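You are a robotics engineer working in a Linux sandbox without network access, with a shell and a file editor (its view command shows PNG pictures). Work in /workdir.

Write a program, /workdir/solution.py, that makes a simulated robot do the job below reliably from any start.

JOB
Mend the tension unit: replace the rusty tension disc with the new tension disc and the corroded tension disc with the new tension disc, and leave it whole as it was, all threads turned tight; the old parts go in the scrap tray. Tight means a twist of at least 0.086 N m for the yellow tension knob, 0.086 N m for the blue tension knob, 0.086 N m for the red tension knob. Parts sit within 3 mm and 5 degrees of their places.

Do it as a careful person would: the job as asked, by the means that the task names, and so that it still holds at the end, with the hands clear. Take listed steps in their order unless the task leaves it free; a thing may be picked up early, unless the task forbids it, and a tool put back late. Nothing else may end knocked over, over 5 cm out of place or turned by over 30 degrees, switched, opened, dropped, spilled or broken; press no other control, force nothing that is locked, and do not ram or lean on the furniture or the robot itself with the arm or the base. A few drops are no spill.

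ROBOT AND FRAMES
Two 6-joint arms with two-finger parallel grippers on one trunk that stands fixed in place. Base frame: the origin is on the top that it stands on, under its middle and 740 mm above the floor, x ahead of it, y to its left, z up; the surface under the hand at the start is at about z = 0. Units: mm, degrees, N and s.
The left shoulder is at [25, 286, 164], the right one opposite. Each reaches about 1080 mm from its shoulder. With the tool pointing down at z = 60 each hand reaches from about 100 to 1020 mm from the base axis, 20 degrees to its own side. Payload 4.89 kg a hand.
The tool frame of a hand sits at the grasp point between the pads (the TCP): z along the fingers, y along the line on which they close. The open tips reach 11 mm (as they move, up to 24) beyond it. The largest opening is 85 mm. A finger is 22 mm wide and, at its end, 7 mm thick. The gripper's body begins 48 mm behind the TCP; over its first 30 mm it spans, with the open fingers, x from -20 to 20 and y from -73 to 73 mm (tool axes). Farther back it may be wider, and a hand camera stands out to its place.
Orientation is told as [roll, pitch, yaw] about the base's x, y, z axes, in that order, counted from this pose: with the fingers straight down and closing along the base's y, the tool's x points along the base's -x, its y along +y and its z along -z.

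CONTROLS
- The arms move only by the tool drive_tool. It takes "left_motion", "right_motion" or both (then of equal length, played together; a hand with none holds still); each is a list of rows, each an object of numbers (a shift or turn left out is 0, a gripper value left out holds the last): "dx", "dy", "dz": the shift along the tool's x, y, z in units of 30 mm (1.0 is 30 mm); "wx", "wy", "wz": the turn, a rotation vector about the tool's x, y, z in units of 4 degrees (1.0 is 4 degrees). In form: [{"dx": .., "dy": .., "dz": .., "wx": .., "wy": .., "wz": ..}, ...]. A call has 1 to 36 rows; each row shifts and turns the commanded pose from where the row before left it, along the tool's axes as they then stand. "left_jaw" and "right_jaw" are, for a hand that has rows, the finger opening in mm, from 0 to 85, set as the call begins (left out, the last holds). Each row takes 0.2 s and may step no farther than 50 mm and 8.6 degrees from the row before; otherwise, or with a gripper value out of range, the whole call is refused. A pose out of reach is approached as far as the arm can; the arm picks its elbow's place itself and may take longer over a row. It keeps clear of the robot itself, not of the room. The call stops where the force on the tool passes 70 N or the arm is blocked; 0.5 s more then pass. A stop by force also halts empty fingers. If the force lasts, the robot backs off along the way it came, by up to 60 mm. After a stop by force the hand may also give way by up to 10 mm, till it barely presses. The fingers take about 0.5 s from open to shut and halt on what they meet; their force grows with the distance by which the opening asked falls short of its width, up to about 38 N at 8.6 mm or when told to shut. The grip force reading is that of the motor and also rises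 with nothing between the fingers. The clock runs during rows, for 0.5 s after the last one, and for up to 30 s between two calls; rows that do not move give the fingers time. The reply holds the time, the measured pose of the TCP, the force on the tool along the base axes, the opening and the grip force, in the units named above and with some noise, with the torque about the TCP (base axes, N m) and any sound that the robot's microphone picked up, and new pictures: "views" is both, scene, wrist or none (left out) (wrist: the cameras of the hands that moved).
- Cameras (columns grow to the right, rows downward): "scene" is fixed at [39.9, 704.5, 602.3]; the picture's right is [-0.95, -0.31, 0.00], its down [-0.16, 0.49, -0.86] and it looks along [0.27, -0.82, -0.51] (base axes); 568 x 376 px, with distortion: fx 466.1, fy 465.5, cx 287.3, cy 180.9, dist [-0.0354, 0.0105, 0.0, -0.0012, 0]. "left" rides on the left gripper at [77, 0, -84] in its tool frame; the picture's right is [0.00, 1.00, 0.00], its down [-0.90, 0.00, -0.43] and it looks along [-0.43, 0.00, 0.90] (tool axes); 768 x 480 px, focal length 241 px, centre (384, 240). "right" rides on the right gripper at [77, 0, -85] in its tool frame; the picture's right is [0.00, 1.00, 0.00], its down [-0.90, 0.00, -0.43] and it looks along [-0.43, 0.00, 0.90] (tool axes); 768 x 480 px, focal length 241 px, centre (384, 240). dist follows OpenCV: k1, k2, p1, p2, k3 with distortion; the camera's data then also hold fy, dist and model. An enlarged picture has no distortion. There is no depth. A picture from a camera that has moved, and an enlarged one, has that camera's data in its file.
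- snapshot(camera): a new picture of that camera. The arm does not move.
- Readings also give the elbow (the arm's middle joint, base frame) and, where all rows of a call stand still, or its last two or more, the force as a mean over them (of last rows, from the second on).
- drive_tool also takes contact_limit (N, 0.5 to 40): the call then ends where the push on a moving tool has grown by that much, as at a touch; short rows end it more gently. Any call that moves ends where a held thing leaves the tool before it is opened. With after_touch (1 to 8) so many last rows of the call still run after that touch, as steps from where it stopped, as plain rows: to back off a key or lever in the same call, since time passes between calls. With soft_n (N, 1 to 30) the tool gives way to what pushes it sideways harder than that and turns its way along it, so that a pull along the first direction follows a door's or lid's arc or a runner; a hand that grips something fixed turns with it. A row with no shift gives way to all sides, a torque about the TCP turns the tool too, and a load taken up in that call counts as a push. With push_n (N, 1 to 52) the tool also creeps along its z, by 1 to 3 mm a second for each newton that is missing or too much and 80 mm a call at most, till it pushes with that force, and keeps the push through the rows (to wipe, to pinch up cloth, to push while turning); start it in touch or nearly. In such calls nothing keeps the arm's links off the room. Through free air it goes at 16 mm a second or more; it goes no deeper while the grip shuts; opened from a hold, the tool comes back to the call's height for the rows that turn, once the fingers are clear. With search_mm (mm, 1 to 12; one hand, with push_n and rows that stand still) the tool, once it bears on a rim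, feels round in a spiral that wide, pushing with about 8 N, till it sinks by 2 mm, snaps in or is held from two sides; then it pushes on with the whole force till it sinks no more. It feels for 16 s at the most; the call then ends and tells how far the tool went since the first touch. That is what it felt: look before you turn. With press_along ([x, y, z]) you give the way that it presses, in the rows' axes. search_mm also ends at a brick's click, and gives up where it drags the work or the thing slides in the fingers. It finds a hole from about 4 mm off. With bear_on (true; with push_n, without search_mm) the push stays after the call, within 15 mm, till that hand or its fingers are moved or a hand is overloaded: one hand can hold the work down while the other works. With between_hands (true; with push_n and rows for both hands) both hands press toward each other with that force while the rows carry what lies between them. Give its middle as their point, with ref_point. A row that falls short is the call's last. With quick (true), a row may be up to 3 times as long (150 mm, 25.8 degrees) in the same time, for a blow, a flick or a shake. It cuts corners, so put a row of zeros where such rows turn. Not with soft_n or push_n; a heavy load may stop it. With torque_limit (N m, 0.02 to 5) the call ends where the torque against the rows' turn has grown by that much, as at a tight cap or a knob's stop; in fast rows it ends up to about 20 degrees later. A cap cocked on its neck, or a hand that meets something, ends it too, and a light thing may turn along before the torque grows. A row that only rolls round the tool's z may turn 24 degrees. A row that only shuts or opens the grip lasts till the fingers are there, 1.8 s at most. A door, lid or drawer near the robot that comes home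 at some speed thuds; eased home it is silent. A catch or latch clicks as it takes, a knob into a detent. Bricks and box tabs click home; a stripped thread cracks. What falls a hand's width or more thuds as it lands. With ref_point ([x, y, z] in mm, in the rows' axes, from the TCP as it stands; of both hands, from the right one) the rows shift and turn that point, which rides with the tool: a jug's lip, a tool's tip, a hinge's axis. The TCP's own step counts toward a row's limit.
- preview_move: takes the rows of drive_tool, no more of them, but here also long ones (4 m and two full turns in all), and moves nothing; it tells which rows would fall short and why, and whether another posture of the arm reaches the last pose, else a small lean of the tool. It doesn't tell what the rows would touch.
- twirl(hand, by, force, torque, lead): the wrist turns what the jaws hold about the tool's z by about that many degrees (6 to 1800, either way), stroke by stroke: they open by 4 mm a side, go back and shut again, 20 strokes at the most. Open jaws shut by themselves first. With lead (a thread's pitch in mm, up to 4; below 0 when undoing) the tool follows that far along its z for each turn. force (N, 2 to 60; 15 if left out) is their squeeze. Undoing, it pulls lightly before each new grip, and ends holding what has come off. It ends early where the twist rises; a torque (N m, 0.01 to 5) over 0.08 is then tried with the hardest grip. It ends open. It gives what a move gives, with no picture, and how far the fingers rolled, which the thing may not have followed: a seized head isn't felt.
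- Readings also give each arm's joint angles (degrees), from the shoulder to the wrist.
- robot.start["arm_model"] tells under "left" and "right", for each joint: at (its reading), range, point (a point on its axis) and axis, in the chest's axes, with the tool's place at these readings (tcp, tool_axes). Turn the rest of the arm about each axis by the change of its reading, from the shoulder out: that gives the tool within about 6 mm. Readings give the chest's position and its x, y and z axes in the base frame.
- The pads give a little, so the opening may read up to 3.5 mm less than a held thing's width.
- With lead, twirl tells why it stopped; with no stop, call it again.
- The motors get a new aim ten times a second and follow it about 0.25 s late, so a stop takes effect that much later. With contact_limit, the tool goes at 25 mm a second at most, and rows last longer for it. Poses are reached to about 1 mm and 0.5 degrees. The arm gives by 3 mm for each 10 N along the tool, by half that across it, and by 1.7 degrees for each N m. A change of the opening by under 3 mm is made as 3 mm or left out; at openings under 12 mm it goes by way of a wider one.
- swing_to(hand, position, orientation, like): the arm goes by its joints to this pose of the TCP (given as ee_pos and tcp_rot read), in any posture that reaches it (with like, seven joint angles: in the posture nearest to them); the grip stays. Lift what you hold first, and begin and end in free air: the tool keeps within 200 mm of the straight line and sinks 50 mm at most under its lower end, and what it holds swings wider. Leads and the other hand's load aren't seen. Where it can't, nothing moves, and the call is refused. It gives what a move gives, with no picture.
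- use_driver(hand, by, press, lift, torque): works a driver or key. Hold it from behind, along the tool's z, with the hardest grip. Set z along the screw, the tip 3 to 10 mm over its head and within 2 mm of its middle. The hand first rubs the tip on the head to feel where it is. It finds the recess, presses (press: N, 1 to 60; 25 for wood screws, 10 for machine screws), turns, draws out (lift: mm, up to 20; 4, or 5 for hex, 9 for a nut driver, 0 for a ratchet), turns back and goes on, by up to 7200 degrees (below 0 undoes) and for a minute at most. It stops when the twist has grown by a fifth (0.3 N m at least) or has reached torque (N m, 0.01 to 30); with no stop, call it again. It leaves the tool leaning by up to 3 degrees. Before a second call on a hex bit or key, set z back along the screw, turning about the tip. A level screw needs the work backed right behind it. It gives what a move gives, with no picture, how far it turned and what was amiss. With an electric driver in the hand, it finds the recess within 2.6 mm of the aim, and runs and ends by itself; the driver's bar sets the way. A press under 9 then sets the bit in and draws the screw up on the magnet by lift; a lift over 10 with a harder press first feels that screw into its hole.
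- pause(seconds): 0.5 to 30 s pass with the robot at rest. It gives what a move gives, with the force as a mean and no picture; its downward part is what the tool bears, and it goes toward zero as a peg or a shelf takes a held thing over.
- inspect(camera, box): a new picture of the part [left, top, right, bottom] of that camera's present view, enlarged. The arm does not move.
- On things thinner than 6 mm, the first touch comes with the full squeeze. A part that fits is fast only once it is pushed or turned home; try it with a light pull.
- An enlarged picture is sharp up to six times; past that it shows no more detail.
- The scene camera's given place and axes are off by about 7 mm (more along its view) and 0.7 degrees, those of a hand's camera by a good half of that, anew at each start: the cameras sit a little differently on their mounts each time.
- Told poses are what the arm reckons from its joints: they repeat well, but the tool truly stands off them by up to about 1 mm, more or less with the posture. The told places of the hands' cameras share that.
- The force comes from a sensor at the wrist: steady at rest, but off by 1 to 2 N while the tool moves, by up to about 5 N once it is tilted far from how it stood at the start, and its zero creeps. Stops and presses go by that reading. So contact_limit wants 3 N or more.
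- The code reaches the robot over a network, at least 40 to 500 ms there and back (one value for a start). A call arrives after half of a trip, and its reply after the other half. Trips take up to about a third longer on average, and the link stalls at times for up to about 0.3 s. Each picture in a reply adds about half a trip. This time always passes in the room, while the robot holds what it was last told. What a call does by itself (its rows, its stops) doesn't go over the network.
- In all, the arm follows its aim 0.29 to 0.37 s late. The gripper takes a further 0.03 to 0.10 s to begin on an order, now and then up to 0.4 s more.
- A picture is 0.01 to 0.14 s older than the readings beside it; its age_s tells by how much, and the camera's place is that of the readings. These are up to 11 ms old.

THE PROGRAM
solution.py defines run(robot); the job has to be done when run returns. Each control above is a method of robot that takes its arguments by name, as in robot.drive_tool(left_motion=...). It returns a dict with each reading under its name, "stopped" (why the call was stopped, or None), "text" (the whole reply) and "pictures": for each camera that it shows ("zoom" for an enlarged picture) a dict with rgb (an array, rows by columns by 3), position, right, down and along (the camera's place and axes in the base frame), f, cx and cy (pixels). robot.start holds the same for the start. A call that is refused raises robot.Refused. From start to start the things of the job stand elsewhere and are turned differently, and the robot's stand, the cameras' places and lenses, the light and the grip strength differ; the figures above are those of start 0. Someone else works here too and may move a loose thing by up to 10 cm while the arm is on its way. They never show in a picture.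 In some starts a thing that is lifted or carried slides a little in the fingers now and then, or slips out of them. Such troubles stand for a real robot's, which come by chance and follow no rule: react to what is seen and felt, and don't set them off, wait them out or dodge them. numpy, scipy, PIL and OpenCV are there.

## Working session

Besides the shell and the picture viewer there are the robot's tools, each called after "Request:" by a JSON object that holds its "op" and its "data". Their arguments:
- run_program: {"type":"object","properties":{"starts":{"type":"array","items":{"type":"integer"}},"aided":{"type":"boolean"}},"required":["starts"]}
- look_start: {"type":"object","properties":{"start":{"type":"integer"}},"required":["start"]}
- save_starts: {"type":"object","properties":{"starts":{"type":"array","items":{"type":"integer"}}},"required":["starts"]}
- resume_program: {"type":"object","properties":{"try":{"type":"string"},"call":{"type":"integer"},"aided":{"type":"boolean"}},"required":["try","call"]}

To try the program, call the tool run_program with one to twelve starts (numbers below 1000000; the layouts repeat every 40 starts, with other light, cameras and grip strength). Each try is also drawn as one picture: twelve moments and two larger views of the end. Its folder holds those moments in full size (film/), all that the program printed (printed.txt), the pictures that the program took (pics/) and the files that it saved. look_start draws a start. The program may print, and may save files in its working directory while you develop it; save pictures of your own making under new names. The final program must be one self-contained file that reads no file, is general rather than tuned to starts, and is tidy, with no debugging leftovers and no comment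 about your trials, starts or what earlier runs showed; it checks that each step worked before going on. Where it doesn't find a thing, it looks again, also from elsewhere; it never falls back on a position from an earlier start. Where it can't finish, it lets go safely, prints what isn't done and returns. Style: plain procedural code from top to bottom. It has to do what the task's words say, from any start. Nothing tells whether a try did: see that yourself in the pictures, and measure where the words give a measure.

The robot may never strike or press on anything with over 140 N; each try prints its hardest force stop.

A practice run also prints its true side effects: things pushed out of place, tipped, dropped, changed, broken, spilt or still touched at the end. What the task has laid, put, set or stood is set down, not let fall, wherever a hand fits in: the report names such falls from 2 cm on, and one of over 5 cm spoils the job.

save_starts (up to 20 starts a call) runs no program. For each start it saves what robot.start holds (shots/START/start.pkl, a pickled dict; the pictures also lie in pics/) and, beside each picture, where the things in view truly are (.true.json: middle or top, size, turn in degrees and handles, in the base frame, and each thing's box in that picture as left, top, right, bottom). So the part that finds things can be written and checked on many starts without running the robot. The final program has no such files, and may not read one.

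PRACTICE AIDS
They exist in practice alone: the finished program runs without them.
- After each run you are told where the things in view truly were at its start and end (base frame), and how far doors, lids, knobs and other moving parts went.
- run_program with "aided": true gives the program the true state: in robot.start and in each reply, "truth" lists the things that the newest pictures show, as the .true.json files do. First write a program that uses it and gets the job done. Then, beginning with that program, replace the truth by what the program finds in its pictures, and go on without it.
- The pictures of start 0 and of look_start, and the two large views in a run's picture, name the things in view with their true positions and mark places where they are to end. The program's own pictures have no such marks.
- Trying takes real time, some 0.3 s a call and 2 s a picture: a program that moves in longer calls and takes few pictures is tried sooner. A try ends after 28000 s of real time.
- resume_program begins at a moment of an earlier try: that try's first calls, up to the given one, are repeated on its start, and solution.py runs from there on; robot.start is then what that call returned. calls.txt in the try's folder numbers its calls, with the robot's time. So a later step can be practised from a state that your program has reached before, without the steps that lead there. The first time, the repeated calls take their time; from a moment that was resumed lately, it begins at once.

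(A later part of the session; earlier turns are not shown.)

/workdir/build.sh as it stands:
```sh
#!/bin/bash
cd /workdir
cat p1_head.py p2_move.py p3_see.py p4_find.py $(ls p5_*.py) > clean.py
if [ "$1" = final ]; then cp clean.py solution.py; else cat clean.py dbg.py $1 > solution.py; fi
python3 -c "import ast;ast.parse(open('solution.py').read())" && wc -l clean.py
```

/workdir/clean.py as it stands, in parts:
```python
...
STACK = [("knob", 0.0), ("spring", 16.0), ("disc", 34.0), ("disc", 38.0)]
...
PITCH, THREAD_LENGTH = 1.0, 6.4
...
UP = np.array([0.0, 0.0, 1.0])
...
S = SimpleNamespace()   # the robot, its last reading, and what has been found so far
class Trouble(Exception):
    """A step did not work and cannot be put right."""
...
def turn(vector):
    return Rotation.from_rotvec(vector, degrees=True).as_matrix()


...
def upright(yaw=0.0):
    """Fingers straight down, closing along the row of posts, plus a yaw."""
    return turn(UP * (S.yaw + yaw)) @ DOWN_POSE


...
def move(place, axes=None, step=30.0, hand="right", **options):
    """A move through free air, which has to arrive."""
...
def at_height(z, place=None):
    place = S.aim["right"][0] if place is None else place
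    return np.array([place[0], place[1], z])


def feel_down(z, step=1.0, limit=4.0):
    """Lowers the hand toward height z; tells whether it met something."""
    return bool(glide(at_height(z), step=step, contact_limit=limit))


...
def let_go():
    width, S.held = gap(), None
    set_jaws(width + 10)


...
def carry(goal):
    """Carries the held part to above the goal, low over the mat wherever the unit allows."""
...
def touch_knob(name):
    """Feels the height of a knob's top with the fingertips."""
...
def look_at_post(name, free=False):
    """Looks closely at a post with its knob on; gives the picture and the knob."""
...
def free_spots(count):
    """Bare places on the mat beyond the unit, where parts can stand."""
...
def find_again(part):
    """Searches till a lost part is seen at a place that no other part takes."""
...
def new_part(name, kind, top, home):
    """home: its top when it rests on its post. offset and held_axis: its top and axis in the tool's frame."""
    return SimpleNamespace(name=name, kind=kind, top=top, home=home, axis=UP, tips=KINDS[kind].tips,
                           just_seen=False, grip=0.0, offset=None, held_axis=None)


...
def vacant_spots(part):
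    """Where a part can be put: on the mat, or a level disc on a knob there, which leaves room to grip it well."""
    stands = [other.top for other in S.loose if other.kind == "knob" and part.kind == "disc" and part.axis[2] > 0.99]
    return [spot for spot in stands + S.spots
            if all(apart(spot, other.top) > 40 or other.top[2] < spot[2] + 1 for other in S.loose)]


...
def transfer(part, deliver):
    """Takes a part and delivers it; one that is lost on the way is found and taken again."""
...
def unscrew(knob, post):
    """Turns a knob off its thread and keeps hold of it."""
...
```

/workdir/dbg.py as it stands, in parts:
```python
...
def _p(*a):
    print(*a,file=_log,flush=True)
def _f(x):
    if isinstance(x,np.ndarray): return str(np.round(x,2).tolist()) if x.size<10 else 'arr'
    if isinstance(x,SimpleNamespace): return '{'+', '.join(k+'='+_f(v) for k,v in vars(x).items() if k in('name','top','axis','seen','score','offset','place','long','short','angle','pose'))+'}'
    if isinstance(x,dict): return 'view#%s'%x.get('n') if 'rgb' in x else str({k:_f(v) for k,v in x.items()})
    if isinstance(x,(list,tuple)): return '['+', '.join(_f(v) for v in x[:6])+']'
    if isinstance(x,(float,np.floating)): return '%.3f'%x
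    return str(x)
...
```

```bash
cd /workdir && cat p3_see.py
```

```text
# ---------------------------------------------------------------- seeing

def corrected(picture, mount):
    """The picture with its camera's place and axes put right by the mount's error."""
    told = np.column_stack([picture["right"], picture["down"], picture["along"]])
    told = Rotation.from_matrix(told).as_matrix()
    return dict(picture, place=picture["position"] + told @ mount[:3], axes=told @ turn(mount[3:]))


def project(view, points):
    d = (np.asarray(points, float) - view["place"]) @ view["axes"]
    return d[..., :2] / np.maximum(d[..., 2:], 1) * view["f"] + [view["cx"] - 0.5, view["cy"] - 0.5]


def on_plane(view, pixels, z):
    d = (np.asarray(pixels, float) - [view["cx"] - 0.5, view["cy"] - 0.5]) / view["f"]
    ray = np.concatenate([d, np.ones_like(d[..., :1])], -1) @ view["axes"].T
    return view["place"] + ray * (z - view["place"][2]) / ray[..., 2:]


def in_view(view, point, margin=0):
    pixel = project(view, point)
    return np.all((pixel > margin) & (pixel < np.subtract(view["rgb"].shape[1::-1], margin)), axis=-1)


def sample(image, pixels):
    pixels = pixels.astype(np.float32)
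    return cv2.remap(image, pixels[..., 0], pixels[..., 1], cv2.INTER_LINEAR, borderMode=cv2.BORDER_REPLICATE)


def camera_from_tool(place, axes):
    """Where the camera is when the tool has this pose."""
    return dict(place=place + axes @ S.camera[0], axes=axes @ S.camera[1])


def developed(picture):
    """The picture without the light's colour cast, and with its camera's true place."""
    return corrected(dict(picture, rgb=np.uint8(np.minimum(picture["rgb"] * S.gain, 255))), S.mount)


def snapshot():
    return developed(S.robot.snapshot(camera="right")["pictures"]["right"])


def close_up(point, half_width=64):
    """An enlarged picture around a point; half_width is in pixels of the whole picture."""
    wide = S.robot.start["pictures"]["right"]
    half = np.array([half_width, half_width * 0.625])
    middle = project(dict(wide, **camera_from_tool(*pose())), point)
    middle = np.clip(middle, half, wide["rgb"].shape[1::-1] - half)
    box = [int(x) for x in np.r_[middle - half, middle + half]]
    return developed(S.robot.inspect(camera="right", box=box)["pictures"]["zoom"])


def is_colour(rgb, name):
    low, high, saturation = COLOURS[name]
    hsv = cv2.cvtColor(rgb.astype(np.float32) / 255, cv2.COLOR_RGB2HSV)
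    return ((hsv[..., 0] - low) % 360 < high - low) & (hsv[..., 1] > saturation) & (hsv[..., 2] > 0.08)


def is_steel(rgb):
    return (cv2.cvtColor(rgb, cv2.COLOR_RGB2HSV)[..., 1] < 70) & ~is_colour(rgb, "green")


def blobs(view, mask, z, least=15):
    """Each patch of the mask laid on height z: its middle, long and short side, and direction."""
    found = []
    for outline in cv2.findContours(mask.astype(np.uint8), cv2.RETR_EXTERNAL, cv2.CHAIN_APPROX_NONE)[0]:
        if cv2.contourArea(outline) >= least:
            middle, sides, angle = cv2.minAreaRect(np.float32(on_plane(view, outline[:, 0], z)[:, :2]))
            found.append(SimpleNamespace(place=np.array([*middle, z]), long=max(sides), short=min(sides),
                                         angle=angle if sides[0] > sides[1] else angle + 90))
    return found


def mat_region(view):
    """The green mat with all that stands on it."""
    green = ndimage.binary_opening(is_colour(view["rgb"], "green"), iterations=2)
    labels, count = ndimage.label(green)
    region = np.zeros(green.shape, np.uint8)
    if count:
        sizes = np.bincount(labels.ravel())[1:]
        pixels = np.argwhere(np.isin(labels, 1 + np.flatnonzero(sizes > 0.1 * sizes.max())))
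        cv2.fillConvexPoly(region, cv2.convexHull(np.int32(pixels[:, ::-1])), 1)
    return region > 0


def circle(top, radius, depth=0.0, lean=(0, 0)):
    points = np.stack([radius * np.cos(ANGLES), radius * np.sin(ANGLES), np.full_like(ANGLES, -depth)], -1)
    return top + points @ turn([*lean, 0]).T


def colour_share(view, points, name):
    return is_colour(sample(view["rgb"], project(view, points)[None]), name).mean()


def plane_grid(middle, half, scale):
    steps = np.arange(-int(half * scale), int(half * scale) + 1) / scale
    return middle + np.stack([*np.meshgrid(steps, steps), np.zeros((len(steps),) * 2)], -1)


def tones_of(view):
    return cv2.GaussianBlur(np.sqrt(view["rgb"].astype(np.float32) / 255), (0, 0), 0.9)


def edge_field(view, grid, faint=0.012):
    """The edges on a level grid, each as a complex number of twice its direction; faint ones count less."""
    flat = cv2.GaussianBlur(sample(tones_of(view), project(view, grid)), (0, 0), 0.8)
    edge = ((cv2.Sobel(flat, -1, 1, 0) / 8 + 1j * cv2.Sobel(flat, -1, 0, 1) / 8) ** 2).sum(-1)
    strength = np.sqrt(np.abs(edge))
    return edge / (strength * (strength + faint) + 1e-9) * in_view(view, grid, 2)


def rim_matches(view, top, rims, reach, least, leans=LEVEL, scale=5):
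    """Places level with top and within reach where the edges run along the rims: score, place and lean."""
    edge = edge_field(view, plane_grid(top, reach + max(sum(rim) for rim in rims) + 4, scale))
    size, found = len(edge) - 2 * int(reach * scale), []
    for lean in leans:
        pattern = np.zeros((size, size), complex)
        for radius, depth in rims:
            seen = on_plane(view, project(view, circle(top, radius, depth, lean)), top[2]) - top
            tangent = (np.roll(seen, -1, 0) - np.roll(seen, 1, 0)) @ [1, 1j, 0]
            cells = np.clip(np.round(seen * scale).astype(int) + size // 2, 0, size - 1)
            np.add.at(pattern, (cells[:, 1], cells[:, 0]), -np.exp(2j * np.angle(tangent)) / len(ANGLES) / len(rims))
        scores = sum(cv2.matchTemplate(np.float32(part(edge)), np.float32(part(pattern)), cv2.TM_CCORR)
                     for part in (np.real, np.imag))
        found += [(*peak, lean) for peak in peaks(plane_grid(top, reach, scale), scores, least)]
    return found


def coil_matches(view, middle, reach, least, scale=5):
    """Places within reach with a small patch of bold stripes, as of a spring on its side: score and place."""
    grid = plane_grid(middle, reach + 10, scale)
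    edge = edge_field(view, grid, 0.06)
    near, around = (np.abs(ndimage.gaussian_filter(edge, width * scale, mode="constant")) for width in (5, 12))
    return peaks(grid, near - around, least)


def peaks(grid, scores, least):
    """The places that score better than all around them, each after its score."""
    best = (scores == ndimage.maximum_filter(scores, 21)) & (scores > least)
    return list(zip(scores[best], grid[best]))


def coarseness(view, point):
    """How much coarser the picture is at this point than a tenth of a millimetre a pixel."""
    return max(1.0, 10 * np.linalg.norm(point - view["place"]) / view["f"])


def rim_edges(view, tones, top, lean, rim, band):
    """The sharpest edge within a band around each point of a rim, and a weight for it."""
    offsets = np.linspace(-band, band, 25) * coarseness(view, top)
    pixels = project(view, np.stack([circle(top, rim[0] + x, rim[1], lean) for x in offsets], 1))
    slope = np.linalg.norm(np.gradient(sample(tones, pixels), band / 12, axis=1), axis=-1)
    slope = ndimage.gaussian_filter1d(slope, 1.0, axis=1, mode="nearest")
    i, k = np.arange(len(ANGLES)), slope[:, 1:-1].argmax(1) + 1
    before, peak, after = slope[i, k - 1], slope[i, k], slope[i, k + 1]
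    clear = (peak > before) & (peak > after) & (peak > 0.05)
    shift = np.where(clear, (before - after) / (2 * (before - 2 * peak + after) - 1e-9), 0)
    edges = pixels[i, k] + (pixels[i, k + 1] - pixels[i, k - 1]) / 2 * shift[:, None]
    return edges, clear * np.minimum(peak / 0.2, 1)


def rim_misses(view, top, lean, rim, edges):
    axes = turn([*lean, 0])
    local = dict(view, place=axes.T @ (view["place"] - top), axes=axes.T @ view["axes"])
    return np.linalg.norm(on_plane(local, edges, -rim[1])[:, :2], axis=1) - rim[0]


def locate(view, kind, near, reach, heights=(0,), free=False, least=0.45, leans=LEVEL):
    """Fits a part's rims to the picture. With free, its height and lean are fitted as well.

    Gives its top, its axis and the share of the rims that was seen, or None.
    """
    rims = KINDS[kind].rims
    starts = [match for dz in heights for match in rim_matches(view, near + UP * dz, rims, reach, least, leans)]
    if not starts:
        return None
    score, top, lean = max(starts, key=lambda match: match[0])
    tones, first = tones_of(view), np.r_[top, lean]
    stiffness = np.array([0, 0, 0.01, 0.005, 0.005] if free else [0, 0, 50, 50, 50])
    fit = first
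    for band in (1.0, 0.7, 0.45, 0.35) if free else (0.6, 0.45, 0.35):
        found = [rim_edges(view, tones, fit[:3], fit[3:], rim, band) for rim in rims]
        weights = np.concatenate([weight for _, weight in found])

        def misses(x):
            return np.concatenate([rim_misses(view, x[:3], x[3:], rim, edges)
                                   for rim, (edges, _) in zip(rims, found)])

        fit = least_squares(lambda x: np.r_[misses(x) * weights, (x - first) * stiffness], fit,
                            loss="cauchy", f_scale=0.06 * coarseness(view, near)).x
    seen = np.mean((np.abs(misses(fit)) < 0.15 * coarseness(view, near)) & (weights > 0))
    if seen < 0.4:
        return None
    return SimpleNamespace(top=fit[:3], axis=turn([*fit[3:], 0]) @ UP, seen=seen, score=score)


def locate_lying(view, near, reach):
    """A spring on its side: its middle and the direction from its wide to its narrow end, or None."""
    stripes = coil_matches(view, near, reach, 0.13)
    if not stripes:
        return None
    score, middle = max(stripes, key=lambda match: match[0])
    grid = plane_grid(middle, 16, 5)
    edge = edge_field(view, grid, 0.06) * (apart(grid, middle) < 15)
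    twice = np.angle((edge * np.abs(edge) ** 2).sum())
    weight = np.maximum((edge * np.exp(-1j * twice)).real - 0.35, 0) + 1e-9
    middle, axes = np.average(grid, axis=(0, 1), weights=weight), turn(UP * np.degrees(twice / 2))
    along, across, _ = np.moveaxis((grid - middle) @ axes, -1, 0)
    spread = np.average(across ** 2, weights=weight)
    if spread > 5.8 ** 2:
        return None
    taper = np.average(along * (across ** 2 - spread), weights=weight)
    return SimpleNamespace(top=middle, axis=-np.sign(taper) * axes[:, 0], score=score)
```

```bash
cd /workdir && cat p4_find.py
```

```text
# ---------------------------------------------------------------- finding the job

def knobs_in(view, z):
    """Three round patches of the knobs' colours, evenly spaced in a row on the mat."""
    mat = mat_region(view)
    patches = [[b.place for b in blobs(view, is_colour(view["rgb"], name) & mat, z) if 17 < b.short and b.long < 48]
               for name in KNOBS]
    rows = [np.array([a, b, c]) for a in patches[0] for b in patches[1] for c in patches[2]]

    def misfit(trio):
        spacing = np.linalg.norm(np.diff(trio, axis=0), axis=1)
        return np.abs(spacing - POST_SPACING).max() + np.linalg.norm(trio.mean(0) - trio[1])

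    best = min(rows, key=misfit, default=None)
    return best if best is not None and misfit(best) < 12 else None


def find_unit():
    """Looks over the table till the knobs are seen; takes the light's colour from the mat."""
    z = MAT_DEPTH + 9
    for x, y in ((300, 0), (300, -180), (300, 160), (400, 0), (400, -180), (400, 160)):
        move([x, y, 270], DOWN_POSE, step=45)
        view = snapshot()
        green = view["rgb"][mat_region(view) & is_colour(view["rgb"], "green")]
        if len(green) > 5000:
            gain = S.gain * MAT_COLOUR / np.median(green, axis=0)
            S.gain = gain / gain.min()
            tops = knobs_in(snapshot(), z)
            if tops is not None:
                return tops
    raise Trouble("the tension unit was not found")


def note_unit(tops):
    S.tops = dict(zip(KNOBS, tops))
    S.middle = tops.mean(0)
    along = tops[0] - tops[2]
    S.yaw = np.degrees(np.arctan2(along[1], along[0])) % 180 - 90
    S.mat, S.plate = S.middle[2] - MAT_DEPTH, S.middle[2] - PLATE_DEPTH
    S.high, S.low = S.middle[2] + 40, S.mat + 58


def touch_knob(name):
    """Feels the height of a knob's top with the fingertips."""
    top = S.tops[name]
    go_over(top, top[2] + 36, opening=14)
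    if not feel_down(top[2] + 12):
        raise Trouble(f"the {name} knob was not felt where it was seen")
    z = pose()[0][2] - finger_reach(gap())
    rise()
    return z


def sight_knobs(place, yaw, reach):
    """Looks at each knob from a place; gives the pictures with the pixel of the knob's top."""
    go_over(place, place[2], upright(yaw), opening=85)
    drive([row()])
    sights = []
    for index, top in enumerate(S.tops.values()):
        view = close_up(top, 64 + reach)
        knob = in_view(view, top, 40) and locate(view, "knob", top, reach, heights=(-10, -5, 0, 5, 10), free=True)
        if knob:
            sights.append(SimpleNamespace(view=view, index=index, pixel=project(view, knob.top), pose=pose()))
    return sights


def fit_mount(sights, z):
    """The mounting error and knob places with which all sightings agree."""
    if len(sights) < 7 or len({sight.index for sight in sights}) < 3:
        raise Trouble("the knobs were not seen well enough to calibrate the camera")

    def misses(x):
        seen = [on_plane(corrected(s.view, x[:6]), s.pixel, z)[:2] - x[6:].reshape(3, 2)[s.index] for s in sights]
        return np.concatenate(seen + [x[:3] * 0.01, x[3:6] * 0.1])

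    first = np.r_[S.mount, np.array(list(S.tops.values()))[:, :2].ravel()]
    x = least_squares(misses, first, loss="soft_l1", f_scale=0.2).x
    note_unit(np.column_stack([x[6:].reshape(3, 2), np.full(3, z)]))
    S.mount = x[:6]
    cameras = [(corrected(s.view, S.mount), *s.pose) for s in sights]
    S.camera = (np.mean([axes.T @ (view["place"] - place) for view, place, axes in cameras], axis=0),
                Rotation.from_matrix([axes.T @ view["axes"] for view, _, axes in cameras]).mean().as_matrix())


def calibrate():
    """Finds the camera's mounting error and the knobs by looking at them from all round."""
    sights = sight_knobs(S.middle + UP * 150, 0, 22)
    for yaw in (0, -85, 90, 170):
        sights += sight_knobs(S.middle + UP * 75, yaw, 22)
    fit_mount(sights, S.middle[2])
    z = touch_knob(KNOBS[1])
    fit_mount(sights, z)
    for top in S.tops.values():
        sights += sight_knobs(top + UP * 22, 0, 6)
    fit_mount(sights, z)


def look_at_post(name, free=False):
    """Looks closely at a post with its knob on; gives the picture and the knob."""
    top = S.tops[name]
    for back, reach in ((0, 5), (20, 12), (-15, 12)):
        go_over(top - turn(UP * S.yaw) @ [back, 0, 0], top[2] + 32, opening=50)
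        view = close_up(top - UP * 15)
        knob = locate(view, "knob", top, reach, heights=(0, 2, 4, 6, 8) if free else (0,), free=free)
        if knob:
            return view, knob
    raise Trouble(f"the {name} knob was not found on its post")


def disc_state(view, top):
    """'rusty', 'corroded' or None, by the colour of the edge that faces the camera."""
    edge = circle(top, 14.8, 1.6)
    toward = (view["place"] - top)[:2]
    edge = edge[(edge - top)[:, :2] @ toward > 0.6 * 14.6 * np.linalg.norm(toward)]
    shares = {name: colour_share(view, edge, name) for name in OLD_DISCS}
    worst = max(shares, key=shares.get)
    return worst if shares[worst] > 0.5 else None


def old_discs_on(name):
    """The old discs on a post, each with its level in the stack."""
    view, knob = look_at_post(name)
    S.tops[name] = knob.top
    states = {level: disc_state(view, knob.top - UP * depth)
              for level, (kind, depth) in enumerate(STACK) if kind == "disc"}
    return {state: (name, level) for level, state in states.items() if state}


def overviews():
    """Pictures of the whole board, from one place after another."""
    for across, along in ((50, 0), (70, -140), (130, 0), (70, 120)):
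        go_over(from_unit(across, along, 0), S.mat + 240, opening=None if S.held else 85)
        yield snapshot()


def find_new_discs():
    """The tops of the bright discs that wait on the board, on pegs or beside them."""
    tops = []
    for view in overviews():
        for blob in blobs(view, is_steel(view["rgb"]) & mat_region(view), S.mat + PEG_HEIGHT + 4):
            if 20 < blob.short and blob.long < 40 and not over_unit(blob.place, 20):
                disc = locate(close_up(blob.place), "disc", blob.place, 8, heights=(0, -PEG_HEIGHT))
                if disc and all(apart(disc.top, top) > 22 for top in tops):
                    tops.append(disc.top)
        if len(tops) >= len(OLD_DISCS):
            return sorted(tops, key=lambda top: apart(top, S.middle))
    raise Trouble("the new tension discs were not found")


def tray_in(view):
    """The scrap tray, if the whole of it shows."""
    red = ndimage.binary_opening(is_colour(view["rgb"], "red"), iterations=2)
    for blob in blobs(view, red, S.mat + TRAY_RIM, 500):
        if abs(blob.long - TRAY_SIZE[0]) < 22 and abs(blob.short - TRAY_SIZE[1]) < 22:
            return blob
    return None


def find_tray():
    for view in overviews():
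        tray = tray_in(view)
        if tray:
            return tray
    raise Trouble("the scrap tray was not found")


def free_spots(count):
    """Bare places on the mat beyond the unit, where parts can stand."""
    for view in overviews():
        grid = plane_grid(from_unit(115, 0, S.mat), 250, 0.5)
        green = is_colour(sample(view["rgb"], project(view, grid)), "green") & in_view(view, grid)
        room = ndimage.distance_transform_edt(ndimage.binary_closing(green, iterations=2)) * 2
        places, spots = grid[(room > 36) & (unit_frame(grid)[..., 0] > 108)], []
        while len(places) and len(spots) < count:
            spots.append(places[np.linalg.norm(unit_frame(places) - [112, 0], axis=1).argmin()])
            places = places[np.linalg.norm(places - spots[-1], axis=1) > 58]
        if len(spots) == count:
            return spots
    raise Trouble("there is no room on the mat for the parts")


# ---------------------------------------------------------------- finding a lost part

def locate_fallen(view, kind, near, least):
    """A part in a picture, whichever way up it has come to rest."""
    heights = np.arange(-12, 9, 4)
    seen = locate(view, kind, near, 10, heights, True, least, ASLANT if kind == "disc" else LEVEL)
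    if kind != "spring":
        return seen
    upturned = locate(view, "upturned spring", near, 10, heights, True, max(0.6, seen.score if seen else 0))
    if upturned and is_steel(sample(view["rgb"], project(view, circle(upturned.top, 6.5))[None])).mean() > 0.5:
        upturned.axis = -upturned.axis
        return upturned
    return seen or locate_lying(view, near - UP * 6, 10)


def meeting_point(sights):
    """Where the lines of sight meet, each given by two points, and by how much they miss."""
    flats = [np.eye(3) - np.outer(b - a, b - a) / np.sum((b - a) ** 2) for a, b in sights]
    point = np.linalg.solve(sum(flats), sum(flat @ a for flat, (a, _) in zip(flats, sights)))
    return point, max(np.linalg.norm(flat @ (point - a)) for flat, (a, _) in zip(flats, sights))


def pinpoint(kind, near, least):
    """Looks at a place from three sides; gives the part that two looks agree on, or None."""
    go_to_look(near, S.high)
    earlier = []
    for wrist in (0, 120, -120):
        roll(wrist - wrist_angle())
        view = close_up(near)
        seen = locate_fallen(view, kind, near, least)
        for camera, other in earlier if seen else []:
            top, miss = meeting_point([(camera, other.top), (view["place"], seen.top)])
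            lying = abs(seen.axis[2]) < 0.3
            if miss < (2.5 if lying else 0.8) and seen.axis @ other.axis > 0.95 and abs(top[2] - near[2]) < 22:
                seen.top = at_height(near[2], top) if lying else top
                seen.axis = (seen.axis + other.axis) / np.linalg.norm(seen.axis + other.axis)
                return seen
        earlier += [(view["place"], seen)] if seen else []
    return None


def places_like(part, middle, reach, half_width):
    """Takes a picture; gives the places in it that look most like the part and hold no other."""
    view, height = close_up(middle, half_width), KINDS[part.kind].height
    others = [other.top for other in S.loose]
    others += [top - UP * depth for top in S.tops.values() for depth in range(0, 44, 6)]
    found = []
    for floor in (S.mat, S.mat + PEG_HEIGHT, S.plate):
        level = at_height(floor + height, middle)
        leans = ASLANT if part.kind == "disc" and floor != S.mat + PEG_HEIGHT else LEVEL
        matches = [match[:2] for kind, shape in KINDS.items() if part.kind in kind
                   for match in rim_matches(view, level, shape.rims, reach, 0.4, leans, 2.5)]
        if part.kind == "spring" and floor != S.mat + PEG_HEIGHT:
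            matches += [(score + 0.35, place + UP * 6)
                        for score, place in coil_matches(view, level - UP * 6, reach, 0.12, 2.5)]
        hidden = on_plane(view, project(view, others), level[2])
        found += [(score, place) for score, place in matches if apart(place, hidden).min() > 9
                  and (unit_frame(place)[0] < FAR_SIDE - 12 if floor < S.plate else over_unit(place, 15))]
    places = []
    for _, place in sorted(found, key=lambda peak: -peak[0]):
        if all(np.linalg.norm(project(view, place) - project(view, other)) > 15 for other in places):
            places.append(place)
    return places[:3]


def likely_places(part):
    """Where a lost part may be: on its post, near where it was last, anywhere on the board."""
    last = at_height(S.mat, part.top)
    if apart(last, part.home) < 45:
        yield part.home
    go_to_look(last, S.high + 40)
    yield from places_like(part, last, 120, 128)
    yield part.home
    for _ in overviews():
        yield from places_like(part, at_height(S.mat), 220, 160)


def find_again(part):
    """Searches till a lost part is seen at a place that no other part takes."""
    for near in likely_places(part):
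        seen = pinpoint(part.kind, near, 0.3 if near is part.home else 0.45)
        if not seen or any(np.linalg.norm(seen.top - other.top) < 3.5 for other in S.loose):
            continue
        if apart(seen.top, part.home) < 4 and abs(seen.top[2] - part.home[2]) < 2:
            seen.top, seen.axis = part.home, UP
        elif any(apart(seen.top, top) < 4 and seen.top[2] < part.home[2] + 2 for top in S.tops.values()):
            continue
        part.top, part.axis, part.just_seen = seen.top, seen.axis, True
        return
    raise Trouble(f"the {part.name} was not found again")
```

```bash
cd /workdir && cat p5_job.py
```

```text
# ---------------------------------------------------------------- handling parts

def new_part(name, kind, top, home):
    """home: its top when it rests on its post. offset and held_axis: its top and axis in the tool's frame."""
    return SimpleNamespace(name=name, kind=kind, top=top, home=home, axis=UP, tips=KINDS[kind].tips,
                           just_seen=False, grip=0.0, offset=None, held_axis=None)


def held_top(part):
    place, axes = pose()
    return place + axes @ part.offset


def note_grip(part):
    part.grip, S.held = gap(), part
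    place, axes = pose()
    part.offset, part.held_axis = axes.T @ (part.top - place), axes.T @ part.axis


def room_around(points, part):
    """How near the points come to anything but the part that stands higher than they do."""
    in_tray = (np.abs((points - S.tray.place) @ turn(UP * S.tray.angle))[:, :2] - np.divide(TRAY_SIZE, 2)).max(1)
    things = [(np.inf, FAR_SIDE - unit_frame(points)[:, 0]), (S.tray.place[2], np.abs(in_tray + 2) - 2),
              (S.plate - 4, (np.abs(unit_frame(points)) - np.divide(UNIT_SIZE, 2)).max(1))]
    things += [(other.top[2], apart(points, other.top) - KINDS[other.kind].width / 2) for other in S.loose]
    things += [(top[2] - depth, apart(points, top) - radius) for top in S.tops.values() if apart(top, part.top) > 5
               for radius, depth in ((12.5, 0), (15, 34))]
    return min(np.where(points[:, 2] < height, room, 9).min() for height, room in things)


def roomiest_grip(part, blocked):
    """The roll of the hand, and its shift along the pads, that leave fingers and camera most room at a part."""
    shape = KINDS[part.kind]
    tips = part.top - UP * min(shape.tips, shape.height)
    hand = np.array([(x, side * (shape.width / 2 + y), z) for x in (-11, 0, 11) for side in (-1, 1)
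                     for y, z in ((5, 0), (13, 0), (20, -25), (37, -48), (50, -78))]
                    + [(77 + x, y, -85) for x in (-20, 20) for y in (-20, 20)])

    def merit(grip):
        degrees, shift = grip
        axes = S.aim["right"][1] @ turn(UP * degrees)
        room, lean = room_around(tips + (hand + [shift, 0, 0]) @ axes.T, part), part.axis @ axes
        tried = any(abs((degrees - other + 90) % 180 - 90) < 35 for other in blocked)
        suits_lean = (6 + shift / 2) * lean[0] - 12 * abs(lean[1])
        return min(room, 6) + suits_lean - abs(shift) / 8 - abs(degrees) / 100 - 20 * tried

    rolls = [degrees for degrees in range(-320, 321, 10) if abs(wrist_angle() + degrees) < WRIST_RANGE]
    return max(((degrees, shift) for degrees in rolls for shift in (0, -6, 6)), key=merit)


def reach_for(part, tips):
    """Lowers the open fingers around a part, by that much or onto what it lies on; False if they are held up."""
    shape = KINDS[part.kind]
    settle(0.5)
    if feel_down(part.top[2] - tips + finger_reach(shape.width), step=1.5, limit=5):
        if pose()[0][2] - finger_reach(gap()) > part.top[2] - min(tips, shape.height) + 2:
            return False
        move(pose()[0] + UP * 0.6)
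    settle(0.4)
    return True


def pick(part):
    """Looks at a part, grips it and checks the grip."""
    shape, blocked = KINDS[part.kind], []
    S.loose = [other for other in S.loose if other is not part]
    at_home, just_seen, part.just_seen = np.allclose(part.top, part.home), part.just_seen, False
    for _ in range(3):
        go_over(part.top, S.high, opening=shape.width + 11)
        degrees, shift = (0, 0) if at_home else roomiest_grip(part, blocked)
        blocked.append(degrees)
        roll(degrees)
        if feel_down(part.top[2] + 38, step=5, limit=8):
            continue
        if not at_home and not just_seen:
            seen = locate(close_up(part.top), part.kind, part.top, 10)
            if not seen:
                raise Lost(f"the {part.name} is not where it was")
            part.top = seen.top
        move(at_height(S.aim["right"][0][2], part.top) + S.aim["right"][1] @ [shift, 0, 0])
        if reach_for(part, part.tips if at_home else shape.tips):
            set_jaws(shape.width - 9)
            if abs(gap() - shape.width) < 2:
                note_grip(part)
                draw_clear(part)
                return
            set_jaws(shape.width + 11)
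            break
    raise Lost(f"the {part.name} could not be gripped")


def draw_clear(part):
    """Draws a part that lies on the plate out from under the discs on a post."""
    for top in S.tops.values():
        distance = apart(part.top, top)
        if 15 < distance < 35:
            move(S.aim["right"][0] + UP * 3, step=3)
            move(S.aim["right"][0] + at_height(0, part.top - top) * (36 / distance - 1), step=3)


def look_in_hand(part):
    """Measures how the held part sits between the fingers; tells whether it is seen and about level."""
    place, axes = S.aim["right"][0], upright()
    view = dict(close_up(held_top(part)), **camera_from_tool(place, axes))
    seen = locate(view, part.kind, place + axes @ part.offset, 10, heights=np.arange(-9, 4.6, 1.5), free=True)
    if seen and seen.axis[2] > 0.96:
        part.offset, part.held_axis = axes.T @ (seen.top - place), axes.T @ seen.axis
        return True
    return False


def tool_for(part, top):
    """The tool pose that holds the part level with its top at this place."""
    lean = np.cross(upright() @ part.held_axis, UP)
    degrees = np.degrees(np.arcsin(min(1, np.linalg.norm(lean))))
    axes = turn(lean / np.linalg.norm(lean) * degrees) @ upright() if 1.5 < degrees < 16 else upright()
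    return top - axes @ part.offset, axes


def set_down(part, spot):
    """Lowers the held part onto a level spot and lets go; False if something is in the way."""
    shape = KINDS[part.kind]
    slack = 3.5 if look_in_hand(part) else 16
    place, axes = tool_for(part, spot + UP * shape.height)
    z = max(place[2], spot[2] + finger_reach(gap()))
    move(at_height(S.aim["right"][0][2], place), axes)
    if feel_down(z + slack + 2.5, step=4, limit=6) or (feel_down(z - 6) and pose()[0][2] > z + slack):
        move(at_height(S.low), step=12)
        return False
    part.top, part.axis = at_height(spot[2] + shape.height, held_top(part)), UP
    let_go()
    move(at_height(part.top[2] + 38), step=10)
    seen = locate(close_up(part.top), part.kind, part.top, 10)
    if not seen:
        raise Lost(f"the {part.name} is not where it was put")
    part.top = seen.top
    S.loose.append(part)
    return True


def vacant_spots(part):
    """Where a part can be put: on the mat, or a level disc on a knob there, which leaves room to grip it well."""
    stands = [other.top for other in S.loose if other.kind == "knob" and part.kind == "disc" and part.axis[2] > 0.99]
    return [spot for spot in stands + S.spots
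            if all(apart(spot, other.top) > 40 or other.top[2] < spot[2] + 1 for other in S.loose)]


def park(part):
    for spot in vacant_spots(part):
        carry(spot)
        if set_down(part, spot):
            return
    raise Trouble(f"the {part.name} could not be set down")


def tip_over(part):
    """Puts a spring that is held lying or upside down on the mat aslant, so that it topples toward its foot."""
    spot = next(iter(vacant_spots(part)), S.spots[-1])
    carry(spot)
    slant = 57 if part.held_axis[0] + part.held_axis[2] > 0.7 else 0
    axes = upright(-90) @ turn([0, slant, 0])
    move(at_height(S.low, spot - axes @ UP * 20), axes)
    feel_down(S.mat + 10, step=1.5)
    part.top = spot
    let_go()


def scrap(part):
    """Lays the held disc on the tray's floor, beside any that lies there."""
    for attempt in range(3):
        carry(S.tray.place + turn(UP * S.yaw) @ [30, 0, 0])
        S.tray = tray_in(snapshot()) or find_tray()
        floor, away = at_height(S.mat + TRAY_FLOOR, S.tray.place), turn(UP * S.tray.angle) @ [1, 0, 0]
        spot = floor + away * np.sign(away @ floor) * (38, 0, -38)[(S.scrapped + attempt) % 3]
        carry(spot)
        if set_down(part, spot):
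            S.scrapped += 1
            return
    raise Trouble(f"the {part.name} could not be laid in the scrap tray")


def thread_on(part):
    """Lowers the held part over its post till it rests there, and lets go."""
    shape, seat = KINDS[part.kind], part.home[2]
    tip, slack = at_height(S.middle[2] - POST_DEPTH, part.home), 2 if part.kind == "knob" else 5
    for attempt in range(5):
        carry(tip)
        if not look_in_hand(part) and attempt < 2:
            park(part)
            pick(part)
            continue
        move(*tool_for(part, tip + UP * (shape.height + 5)), step=10)
        settle(0.25)
        home = S.aim["right"][0][2] - (tip[2] + shape.height + 5 - seat)
        if not feel_down(max(home - 3, S.aim["right"][0][2] - 10)):
            if not (feel_down(min(home + 3, S.aim["right"][0][2]), step=2.5) or feel_down(home - 3)):
                continue
        if held_top(part)[2] > seat + slack:
            drive([row()] * 3, push_n=4, search_mm=4, press_along=(pose()[1].T @ -UP).tolist())
            S.aim["right"] = pose()
        if -2 < held_top(part)[2] - seat < slack:
            part.top, part.axis = part.home, UP
            let_go()
            return
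    raise Trouble(f"the {part.name} would not go onto its post")


def transfer(part, deliver):
    """Takes a part and delivers it; one that is lost on the way is found and taken again."""
    for _ in range(12):
        try:
            if S.held is not part:
                pick(part)
            if part.axis[2] > 0.7:
                deliver(part)
                return
            tip_over(part)
        except Lost as lost:
            print(f"Looking again: {lost}.")
        find_again(part)
    raise Trouble(f"the {part.name} was lost again and again")


# ---------------------------------------------------------------- knobs

def grip_knob(post, z, wrist):
    """Winds the open hand to this wrist angle and grips a knob whose top is at height z."""
    shape = KINDS["knob"]
    roll(wrist - wrist_angle(), first=[row()] * 2, right_jaw=shape.width + 11)
    axes = S.aim["right"][1]
    level = turn(UP * np.degrees(np.arctan2(-axes[0, 1], axes[1, 1]))) @ DOWN_POSE
    if glide(at_height(z - shape.tips + finger_reach(shape.width), S.tops[post]), level, step=4, contact_limit=8):
        raise Trouble(f"the fingers met something at the {post} knob")
    settle(0.45)
    set_jaws(0)
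    if abs(gap() - shape.width) > 2:
        raise Trouble(f"the {post} knob could not be gripped")


def stroke(degrees, rate=24.0, **options):
    """Turns the gripped knob, leaning on it by the thread's lead; gives the angle and whether it was stopped."""
    place, axes = S.aim["right"]
    lead, before = degrees / 360 * PITCH, wrist_angle()
    S.aim["right"] = place + axes @ UP * lead, axes
    stopped = roll(degrees, rate, first=[row(UP * lead)], **options)
    return wrist_angle() - before, bool(stopped)


def unscrew(knob, post):
    """Turns a knob off its thread and keeps hold of it."""
    shape, z = KINDS["knob"], knob.top[2]
    go_over(knob.top, S.high, opening=shape.width + 11)
    for _ in range(14):
        grip_knob(post, z, WRIST_RANGE)
        turned, _ = stroke(-2 * WRIST_RANGE)
        z = min(z - turned / 360 * PITCH, knob.top[2] + THREAD_LENGTH)
        if not glide(S.aim["right"][0] + UP * 4, step=1, contact_limit=5):
            knob.top = pose()[0] - UP * (finger_reach(shape.width) - shape.tips)
            note_grip(knob)
            return
    raise Trouble(f"the {knob.name} did not come off")


def screw_down(post):
    """Runs a knob that rests on its post down the thread, and checks that it is seated."""
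    seat = S.tops[post][2]
    z = seat + THREAD_LENGTH
    for _ in range(20):
        grip_knob(post, z, -WRIST_RANGE)
        turned, stopped = stroke(2 * WRIST_RANGE, 24 if z > seat + 2 else 10, torque_limit=0.08)
        z = max(z - turned / 360 * PITCH, seat)
        if stopped:
            let_go()
            z = touch_knob(post)
            if z < seat + 0.8:
                return
            go_over(S.tops[post], S.high, opening=KINDS["knob"].width + 11)
    raise Trouble(f"the {post} knob did not screw down")


def tighten(post):
    """Turns a seated knob slowly on till, from a fresh grip, it holds the wanted twist without yielding."""
    go_over(S.tops[post], S.high, opening=KINDS["knob"].width + 11)
    for _ in range(8):
        grip_knob(post, S.tops[post][2], min(wrist_angle(), 60))
        turned, stopped = stroke(68, 2, torque_limit=TIGHTEN_TO)
        if stopped and turned < 6:
            let_go()
            rise()
            print(f"The {post} knob holds a twist of {TIGHTEN_TO} N m.")
            return
    raise Trouble(f"the {post} knob did not get tight")


# ---------------------------------------------------------------- the job

def survey():
    """Finds the unit, its old discs, the new discs and the tray; begins anew if something is not seen."""
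    for attempts_left in (2, 1, 0):
        try:
            note_unit(find_unit())
            calibrate()
            old = {state: where for post in KNOBS for state, where in old_discs_on(post).items()}
            if len(old) < len(OLD_DISCS):
                raise Trouble("the old discs were not both found on the unit")
            S.tray = find_tray()
            return old, [new_part("new disc", "disc", top, None) for top in find_new_discs()]
        except Trouble:
            if not attempts_left:
                raise
            rise()


def replace_disc(state, post, level, new):
    S.tops[post] = at_height(touch_knob(post), S.tops[post])
    S.spots = free_spots(level + 1)
    S.tops[post] = look_at_post(post)[1].top
    names = [f"{post} knob", f"{post} post's spring", f"{post} post's upper disc"][:level] + [f"{state} disc"]
    *above, old = stack = [new_part(name, kind, S.tops[post] - UP * depth, S.tops[post] - UP * depth)
                           for name, (kind, depth) in zip(names, STACK)]
    knob, upper_disc = stack[0], stack[2]
    knob.home, new.home = knob.top + UP * THREAD_LENGTH, old.home
    upper_disc.tips = UPPER_DISC_TIPS
    new.tips = old.tips

    unscrew(knob, post)
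    for part in above:
        transfer(part, park)
    transfer(old, scrap)
    print(f"The {old.name} lies in the scrap tray.")
    for part in [new] + above[::-1]:
        transfer(part, thread_on)
    screw_down(post)
    tighten(post)
    if state in old_discs_on(post):
        raise Trouble(f"the {post} post still shows a {state} disc")


def mend(to_do):
    move([220, 170, 680], hand="left", step=45)
    old, new_discs = survey()
    S.loose = list(new_discs)
    for state, new in zip(OLD_DISCS, new_discs):
        replace_disc(state, *old[state], new)
        to_do.remove(f"replacing the {state} disc")
    for post in KNOBS:
        if post not in [name for name, _ in old.values()]:
            tighten(post)
    to_do.clear()


def withdraw():
    """Sets down whatever is still held and takes the hand clear."""
    S.aim["right"], held, S.held = pose(), S.held, None
    if held:
        feel_down(S.mat + 15, step=2)
    if gap() < 35:
        let_go()
    glide(at_height(max(250, S.aim["right"][0][2])), step=15)


def run(robot):
    S.robot, S.reading = robot, robot.start
    S.aim = {hand: pose(hand) for hand in ("left", "right")}
    S.held, S.loose, S.scrapped, S.mount, S.gain = None, [], 0, np.zeros(6), np.ones(3)
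    view, (place, axes) = corrected(robot.start["pictures"]["right"], S.mount), pose()
    S.camera = axes.T @ (view["place"] - place), axes.T @ view["axes"]
    to_do = [f"replacing the {state} disc" for state in OLD_DISCS] + ["checking that all knobs are tight"]
    try:
        mend(to_do)
        print("The tension unit is mended.")
    except (Trouble, Lost, robot.Refused) as trouble:
        print(f"Stopped: {trouble}. Not done: {', '.join(to_do)}.")
    withdraw()
```

```bash
cd /workdir && cat dbg.py x5.py; cat t_drops.py; ls; ls runs 2>/dev/null | tail -5
```

```text
# ---- development shim
import functools as _ft, time as _time, pickle as _pk
_log=open('log.txt','w')
def _p(*a):
    print(*a,file=_log,flush=True)
def _f(x):
    if isinstance(x,np.ndarray): return str(np.round(x,2).tolist()) if x.size<10 else 'arr'
    if isinstance(x,SimpleNamespace): return '{'+', '.join(k+'='+_f(v) for k,v in vars(x).items() if k in('name','top','axis','seen','score','offset','place','long','short','angle','pose'))+'}'
    if isinstance(x,dict): return 'view#%s'%x.get('n') if 'rgb' in x else str({k:_f(v) for k,v in x.items()})
    if isinstance(x,(list,tuple)): return '['+', '.join(_f(v) for v in x[:6])+']'
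    if isinstance(x,(float,np.floating)): return '%.3f'%x
    return str(x)
_depth=[0]
def _wrap(name,enter):
    fn=globals()[name]
    @_ft.wraps(fn)
    def w(*a,**k):
        if enter: _p('  '*_depth[0]+'> %s(%s) t=%s'%(name,', '.join(_f(x) for x in a),S.reading['clock']))
        _depth[0]+=1
        try: r=fn(*a,**k)
        except Exception as e:
            _depth[0]-=1; _p('  '*_depth[0]+'! %s %r'%(name,e)); raise
        _depth[0]-=1
        if r is not None or not enter: _p('  '*_depth[0]+'%s(%s) = %s'%(name,'' if enter else ', '.join(_f(x) for x in a),_f(r)))
        return r
    globals()[name]=w
for _n in ('find_unit','calibrate','touch_knob','old_discs_on','find_new_discs','survey','tip_over','pinpoint','places_like','find_tray','free_spots','pick','set_down','park','scrap','thread_on','unscrew','tighten','screw_down','find_again','withdraw','replace_disc','stand_up','take_lying','look_in_hand'):
    if _n in globals(): _wrap(_n,True)
for _n in ('locate','tray_in','disc_state','stroke','note_unit','locate_lying','roomiest_grip','reach_for'):
    if _n in globals(): _wrap(_n,False)
class _Spy:
    def __init__(s,r): s.r=r; s.start=r.start; s.Refused=r.Refused; s.n=0; s.views={}; s.states={}
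    def __getattr__(s,name):
        fn=getattr(s.r,name)
        def w(**k):
            s.states[s.n]=_pk.dumps({a:b for a,b in vars(S).items() if a not in('robot','reading')})
            r=fn(**k); s.n+=1
            for c,p in (r.get('pictures') or {}).items():
                p['n']=s.n
                cv2.imwrite('v%04d.jpg'%s.n,p['rgb'][...,::-1],[1,97])
                s.views[s.n]=dict({a:b for a,b in p.items() if a!='rgb'},mount=S.mount,gain=S.gain,camera=S.camera,pose=pose(),gap=gap(),truth=r.get('truth'))
            if name in('drive_tool','twirl') and 'right_motion' in k and (r['stopped'] or 'right_jaw' in k and not any(any(x.values()) for x in k['right_motion']) or max(map(abs,r['right_ft_force']))>8):
                _p('  '*_depth[0]+'. #%d t=%s'%(s.n,r['clock']),r['right_ee_pos'],r['right_tcp_rot'],'F',r['right_ft_force'],'gap',r['right_finger_gap'],(r['stopped'] or '')[:90].replace('the force on the tool changed by as much as was asked','CONTACT').split('CONTACT')[0][-70:])
            x=[l for l in r.get('text','').split('\n') if any(t in l.lower() for t in('sound','thud','crack','click','heard'))]
            if x: _p('  '*_depth[0]+'SOUND #%d'%s.n,x)
            return r
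        return w
_run=run
def run(robot):
    spy=_Spy(robot); t=_time.time()
    if 'right' not in (robot.start.get('pictures') or {}):
        spy.start=dict(robot.start,pictures=robot.snapshot(camera='right')['pictures'])
    try: _run(spy)
    finally:
        _pk.dump(spy.views,open('views.pkl','wb')); _pk.dump(spy.states,open('states.pkl','wb')); _p('mount',S.mount.round(2),'real',round(_time.time()-t))

# forced drops
_D=SimpleNamespace(rows=None,rng=None)
_drive=drive; _transfer=transfer
def drive(rows, hand="right", **options):
    if hand=='right' and S.held and _D.rows is not None and not options:
        if _D.rows>=len(rows): _D.rows-=len(rows)
        else:
            k,part,_D.rows=_D.rows,S.held,None
            if k: _drive(rows[:k])
            _p('FORCED DROP',part.name,unit_frame(pose()[0]).round(),pose()[0][2])
            S.reading=S.robot.drive_tool(right_motion=rows[k:k+2]+[row()],right_jaw=part.grip+7)
            S.aim['right']=pose()
            return _drive([row()]*2,right_jaw=KINDS[part.kind].width-9)
    return _drive(rows,hand,**options)
def transfer(part,deliver):
    if _D.rng is None: _D.rng=np.random.default_rng(int(abs(S.robot.start['right_ee_pos'][0])*1000))
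    _D.rows=int(_D.rng.integers(1,17)) if _D.rng.random()<(0.7 if part.kind=='spring' else 0.3) else None
    _transfer(part,deliver)
    _D.rows=None
import re,sys,glob,pickle,numpy as np
def truthname(n):
    return 'tension spring' if 'spring' in n else n.split()[0]+' tension knob' if 'knob' in n else n.split()[0]+' tension disc' if n.split()[0] in('rusty','corroded') else 'tension disc'
for d in sorted(glob.glob(f'runs/{sys.argv[1]}_start*'),key=lambda d:int(d.split('start')[1])):
    L=[l.strip() for l in open(d+'/log.txt')]
    try: V=pickle.load(open(d+'/views.pkl','rb'))
    except Exception: V={}
    for i,l in enumerate(L):
        m=re.match(r'''! (\w+) Lost\(.the (.*) has slipped''',l)
        if not m or re.match(r'! \w+ Lost',L[i-1]): continue
        forced=[x for x in L[i-3:i] if x.startswith('FORCED')]
        dot=[x for x in L[i-2:i] if x.startswith('.')]
        n=int(re.search(r'#(\d+)',dot[-1]).group(1)) if dot else 0
        res='?';k=0
        for x in L[i+1:]:
            if x.startswith('> pinpoint'): k+=1
            if x.startswith('> pick') or x.startswith('! find_again'): res=re.sub(r'.*top=(\[.*?\]), axis=(\[.*?\]).*',r'\1\2',x)[:50].replace(' ',''); break
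        tr=''
        if res.startswith('['):
            top=np.array(eval(res.split(']')[0]+']')); 
            c=[t for v in sorted(V) if v>n for t in (V[v]['truth'] or []) if t['name']==truthname(m.group(2)) and v<n+40]
            if c:
                t=min(c,key=lambda t:np.linalg.norm(np.subtract(t['centre'],top))); tr='%s t%d'%(str([int(a) for a in t['centre']]).replace(' ',''),t.get('tilt',-1))
        print(d.split('start')[1].ljust(3),('F'+forced[0].split('[')[1].replace(' ','',1).replace(']','')) if forced else 'REAL '+(dot[-1].split('[')[1].split(']')[0] if dot else ''),m.group(1)[:5],m.group(2).replace(" post's",'')[-14:],'#%d'%n,'k%d'%k,res,tr)
build.sh
chk.py
clean.py
dbg.py
lib0.py
lib1.py
mont.py
mount0.pkl
mount17.pkl
mount23.pkl
mount33.pkl
mount5.pkl
mount9.pkl
old
p1_head.py
p2_move.py
p3_see.py
p4_find.py
p5_job.py
pics
runs
shots
show_truth.py
solution.py
start0
t_cal.py
t_col.py
t_drops.py
t_hand.py
t_off.py
t_prof.py
t_r2.py
t_r3.py
t_r4.py
t_rec.py
v
vis.py
x1.py
x2.py
x3.py
x4.py
x5.py
020_start3
020_start4
020_start6
020_start8
020_start9
```

```bash
cd /workdir && cat > x6.py <<'E'

# spring toppling test
def replace_disc(state, post, level, new):
    rng=np.random.default_rng(int(abs(S.robot.start['right_ee_pos'][0])*1000))
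    S.tops[post] = at_height(touch_knob(post), S.tops[post])
    S.spots = free_spots(level + 1)
    S.tops[post] = look_at_post(post)[1].top
    knob, spring = [new_part(name, kind, S.tops[post] - UP * depth, S.tops[post] - UP * depth)
                           for name, (kind, depth) in zip([f"{post} knob", f"{post} post's spring"], STACK)]
    knob.home = knob.top + UP * THREAD_LENGTH
    unscrew(knob, post)
    transfer(knob, park)
    for k in range(3):
        def topple(part):
            spot=vacant_spots(part)[0]
            carry(spot)
            axes=upright(rng.uniform(-150,-30)) @ turn([0,60,0])
            move(at_height(S.low, spot - axes @ UP * 20), axes)
            feel_down(S.mat+10,step=1.5)
            part.top=spot
            let_go()
        _p('TEST topple',k)
        transfer(spring,topple)
        find_again(spring)
        _p('TEST found',_f(spring))
        if k==1 and abs(spring.axis[2])<0.3: spring.axis=-spring.axis; _p('TEST flipped')
        transfer(spring,park)
        _p('TEST parked',_f(spring))
    transfer(spring,thread_on)
    raise Trouble('test over')
E
./build.sh x6.py
```

```text
1091 clean.py
```

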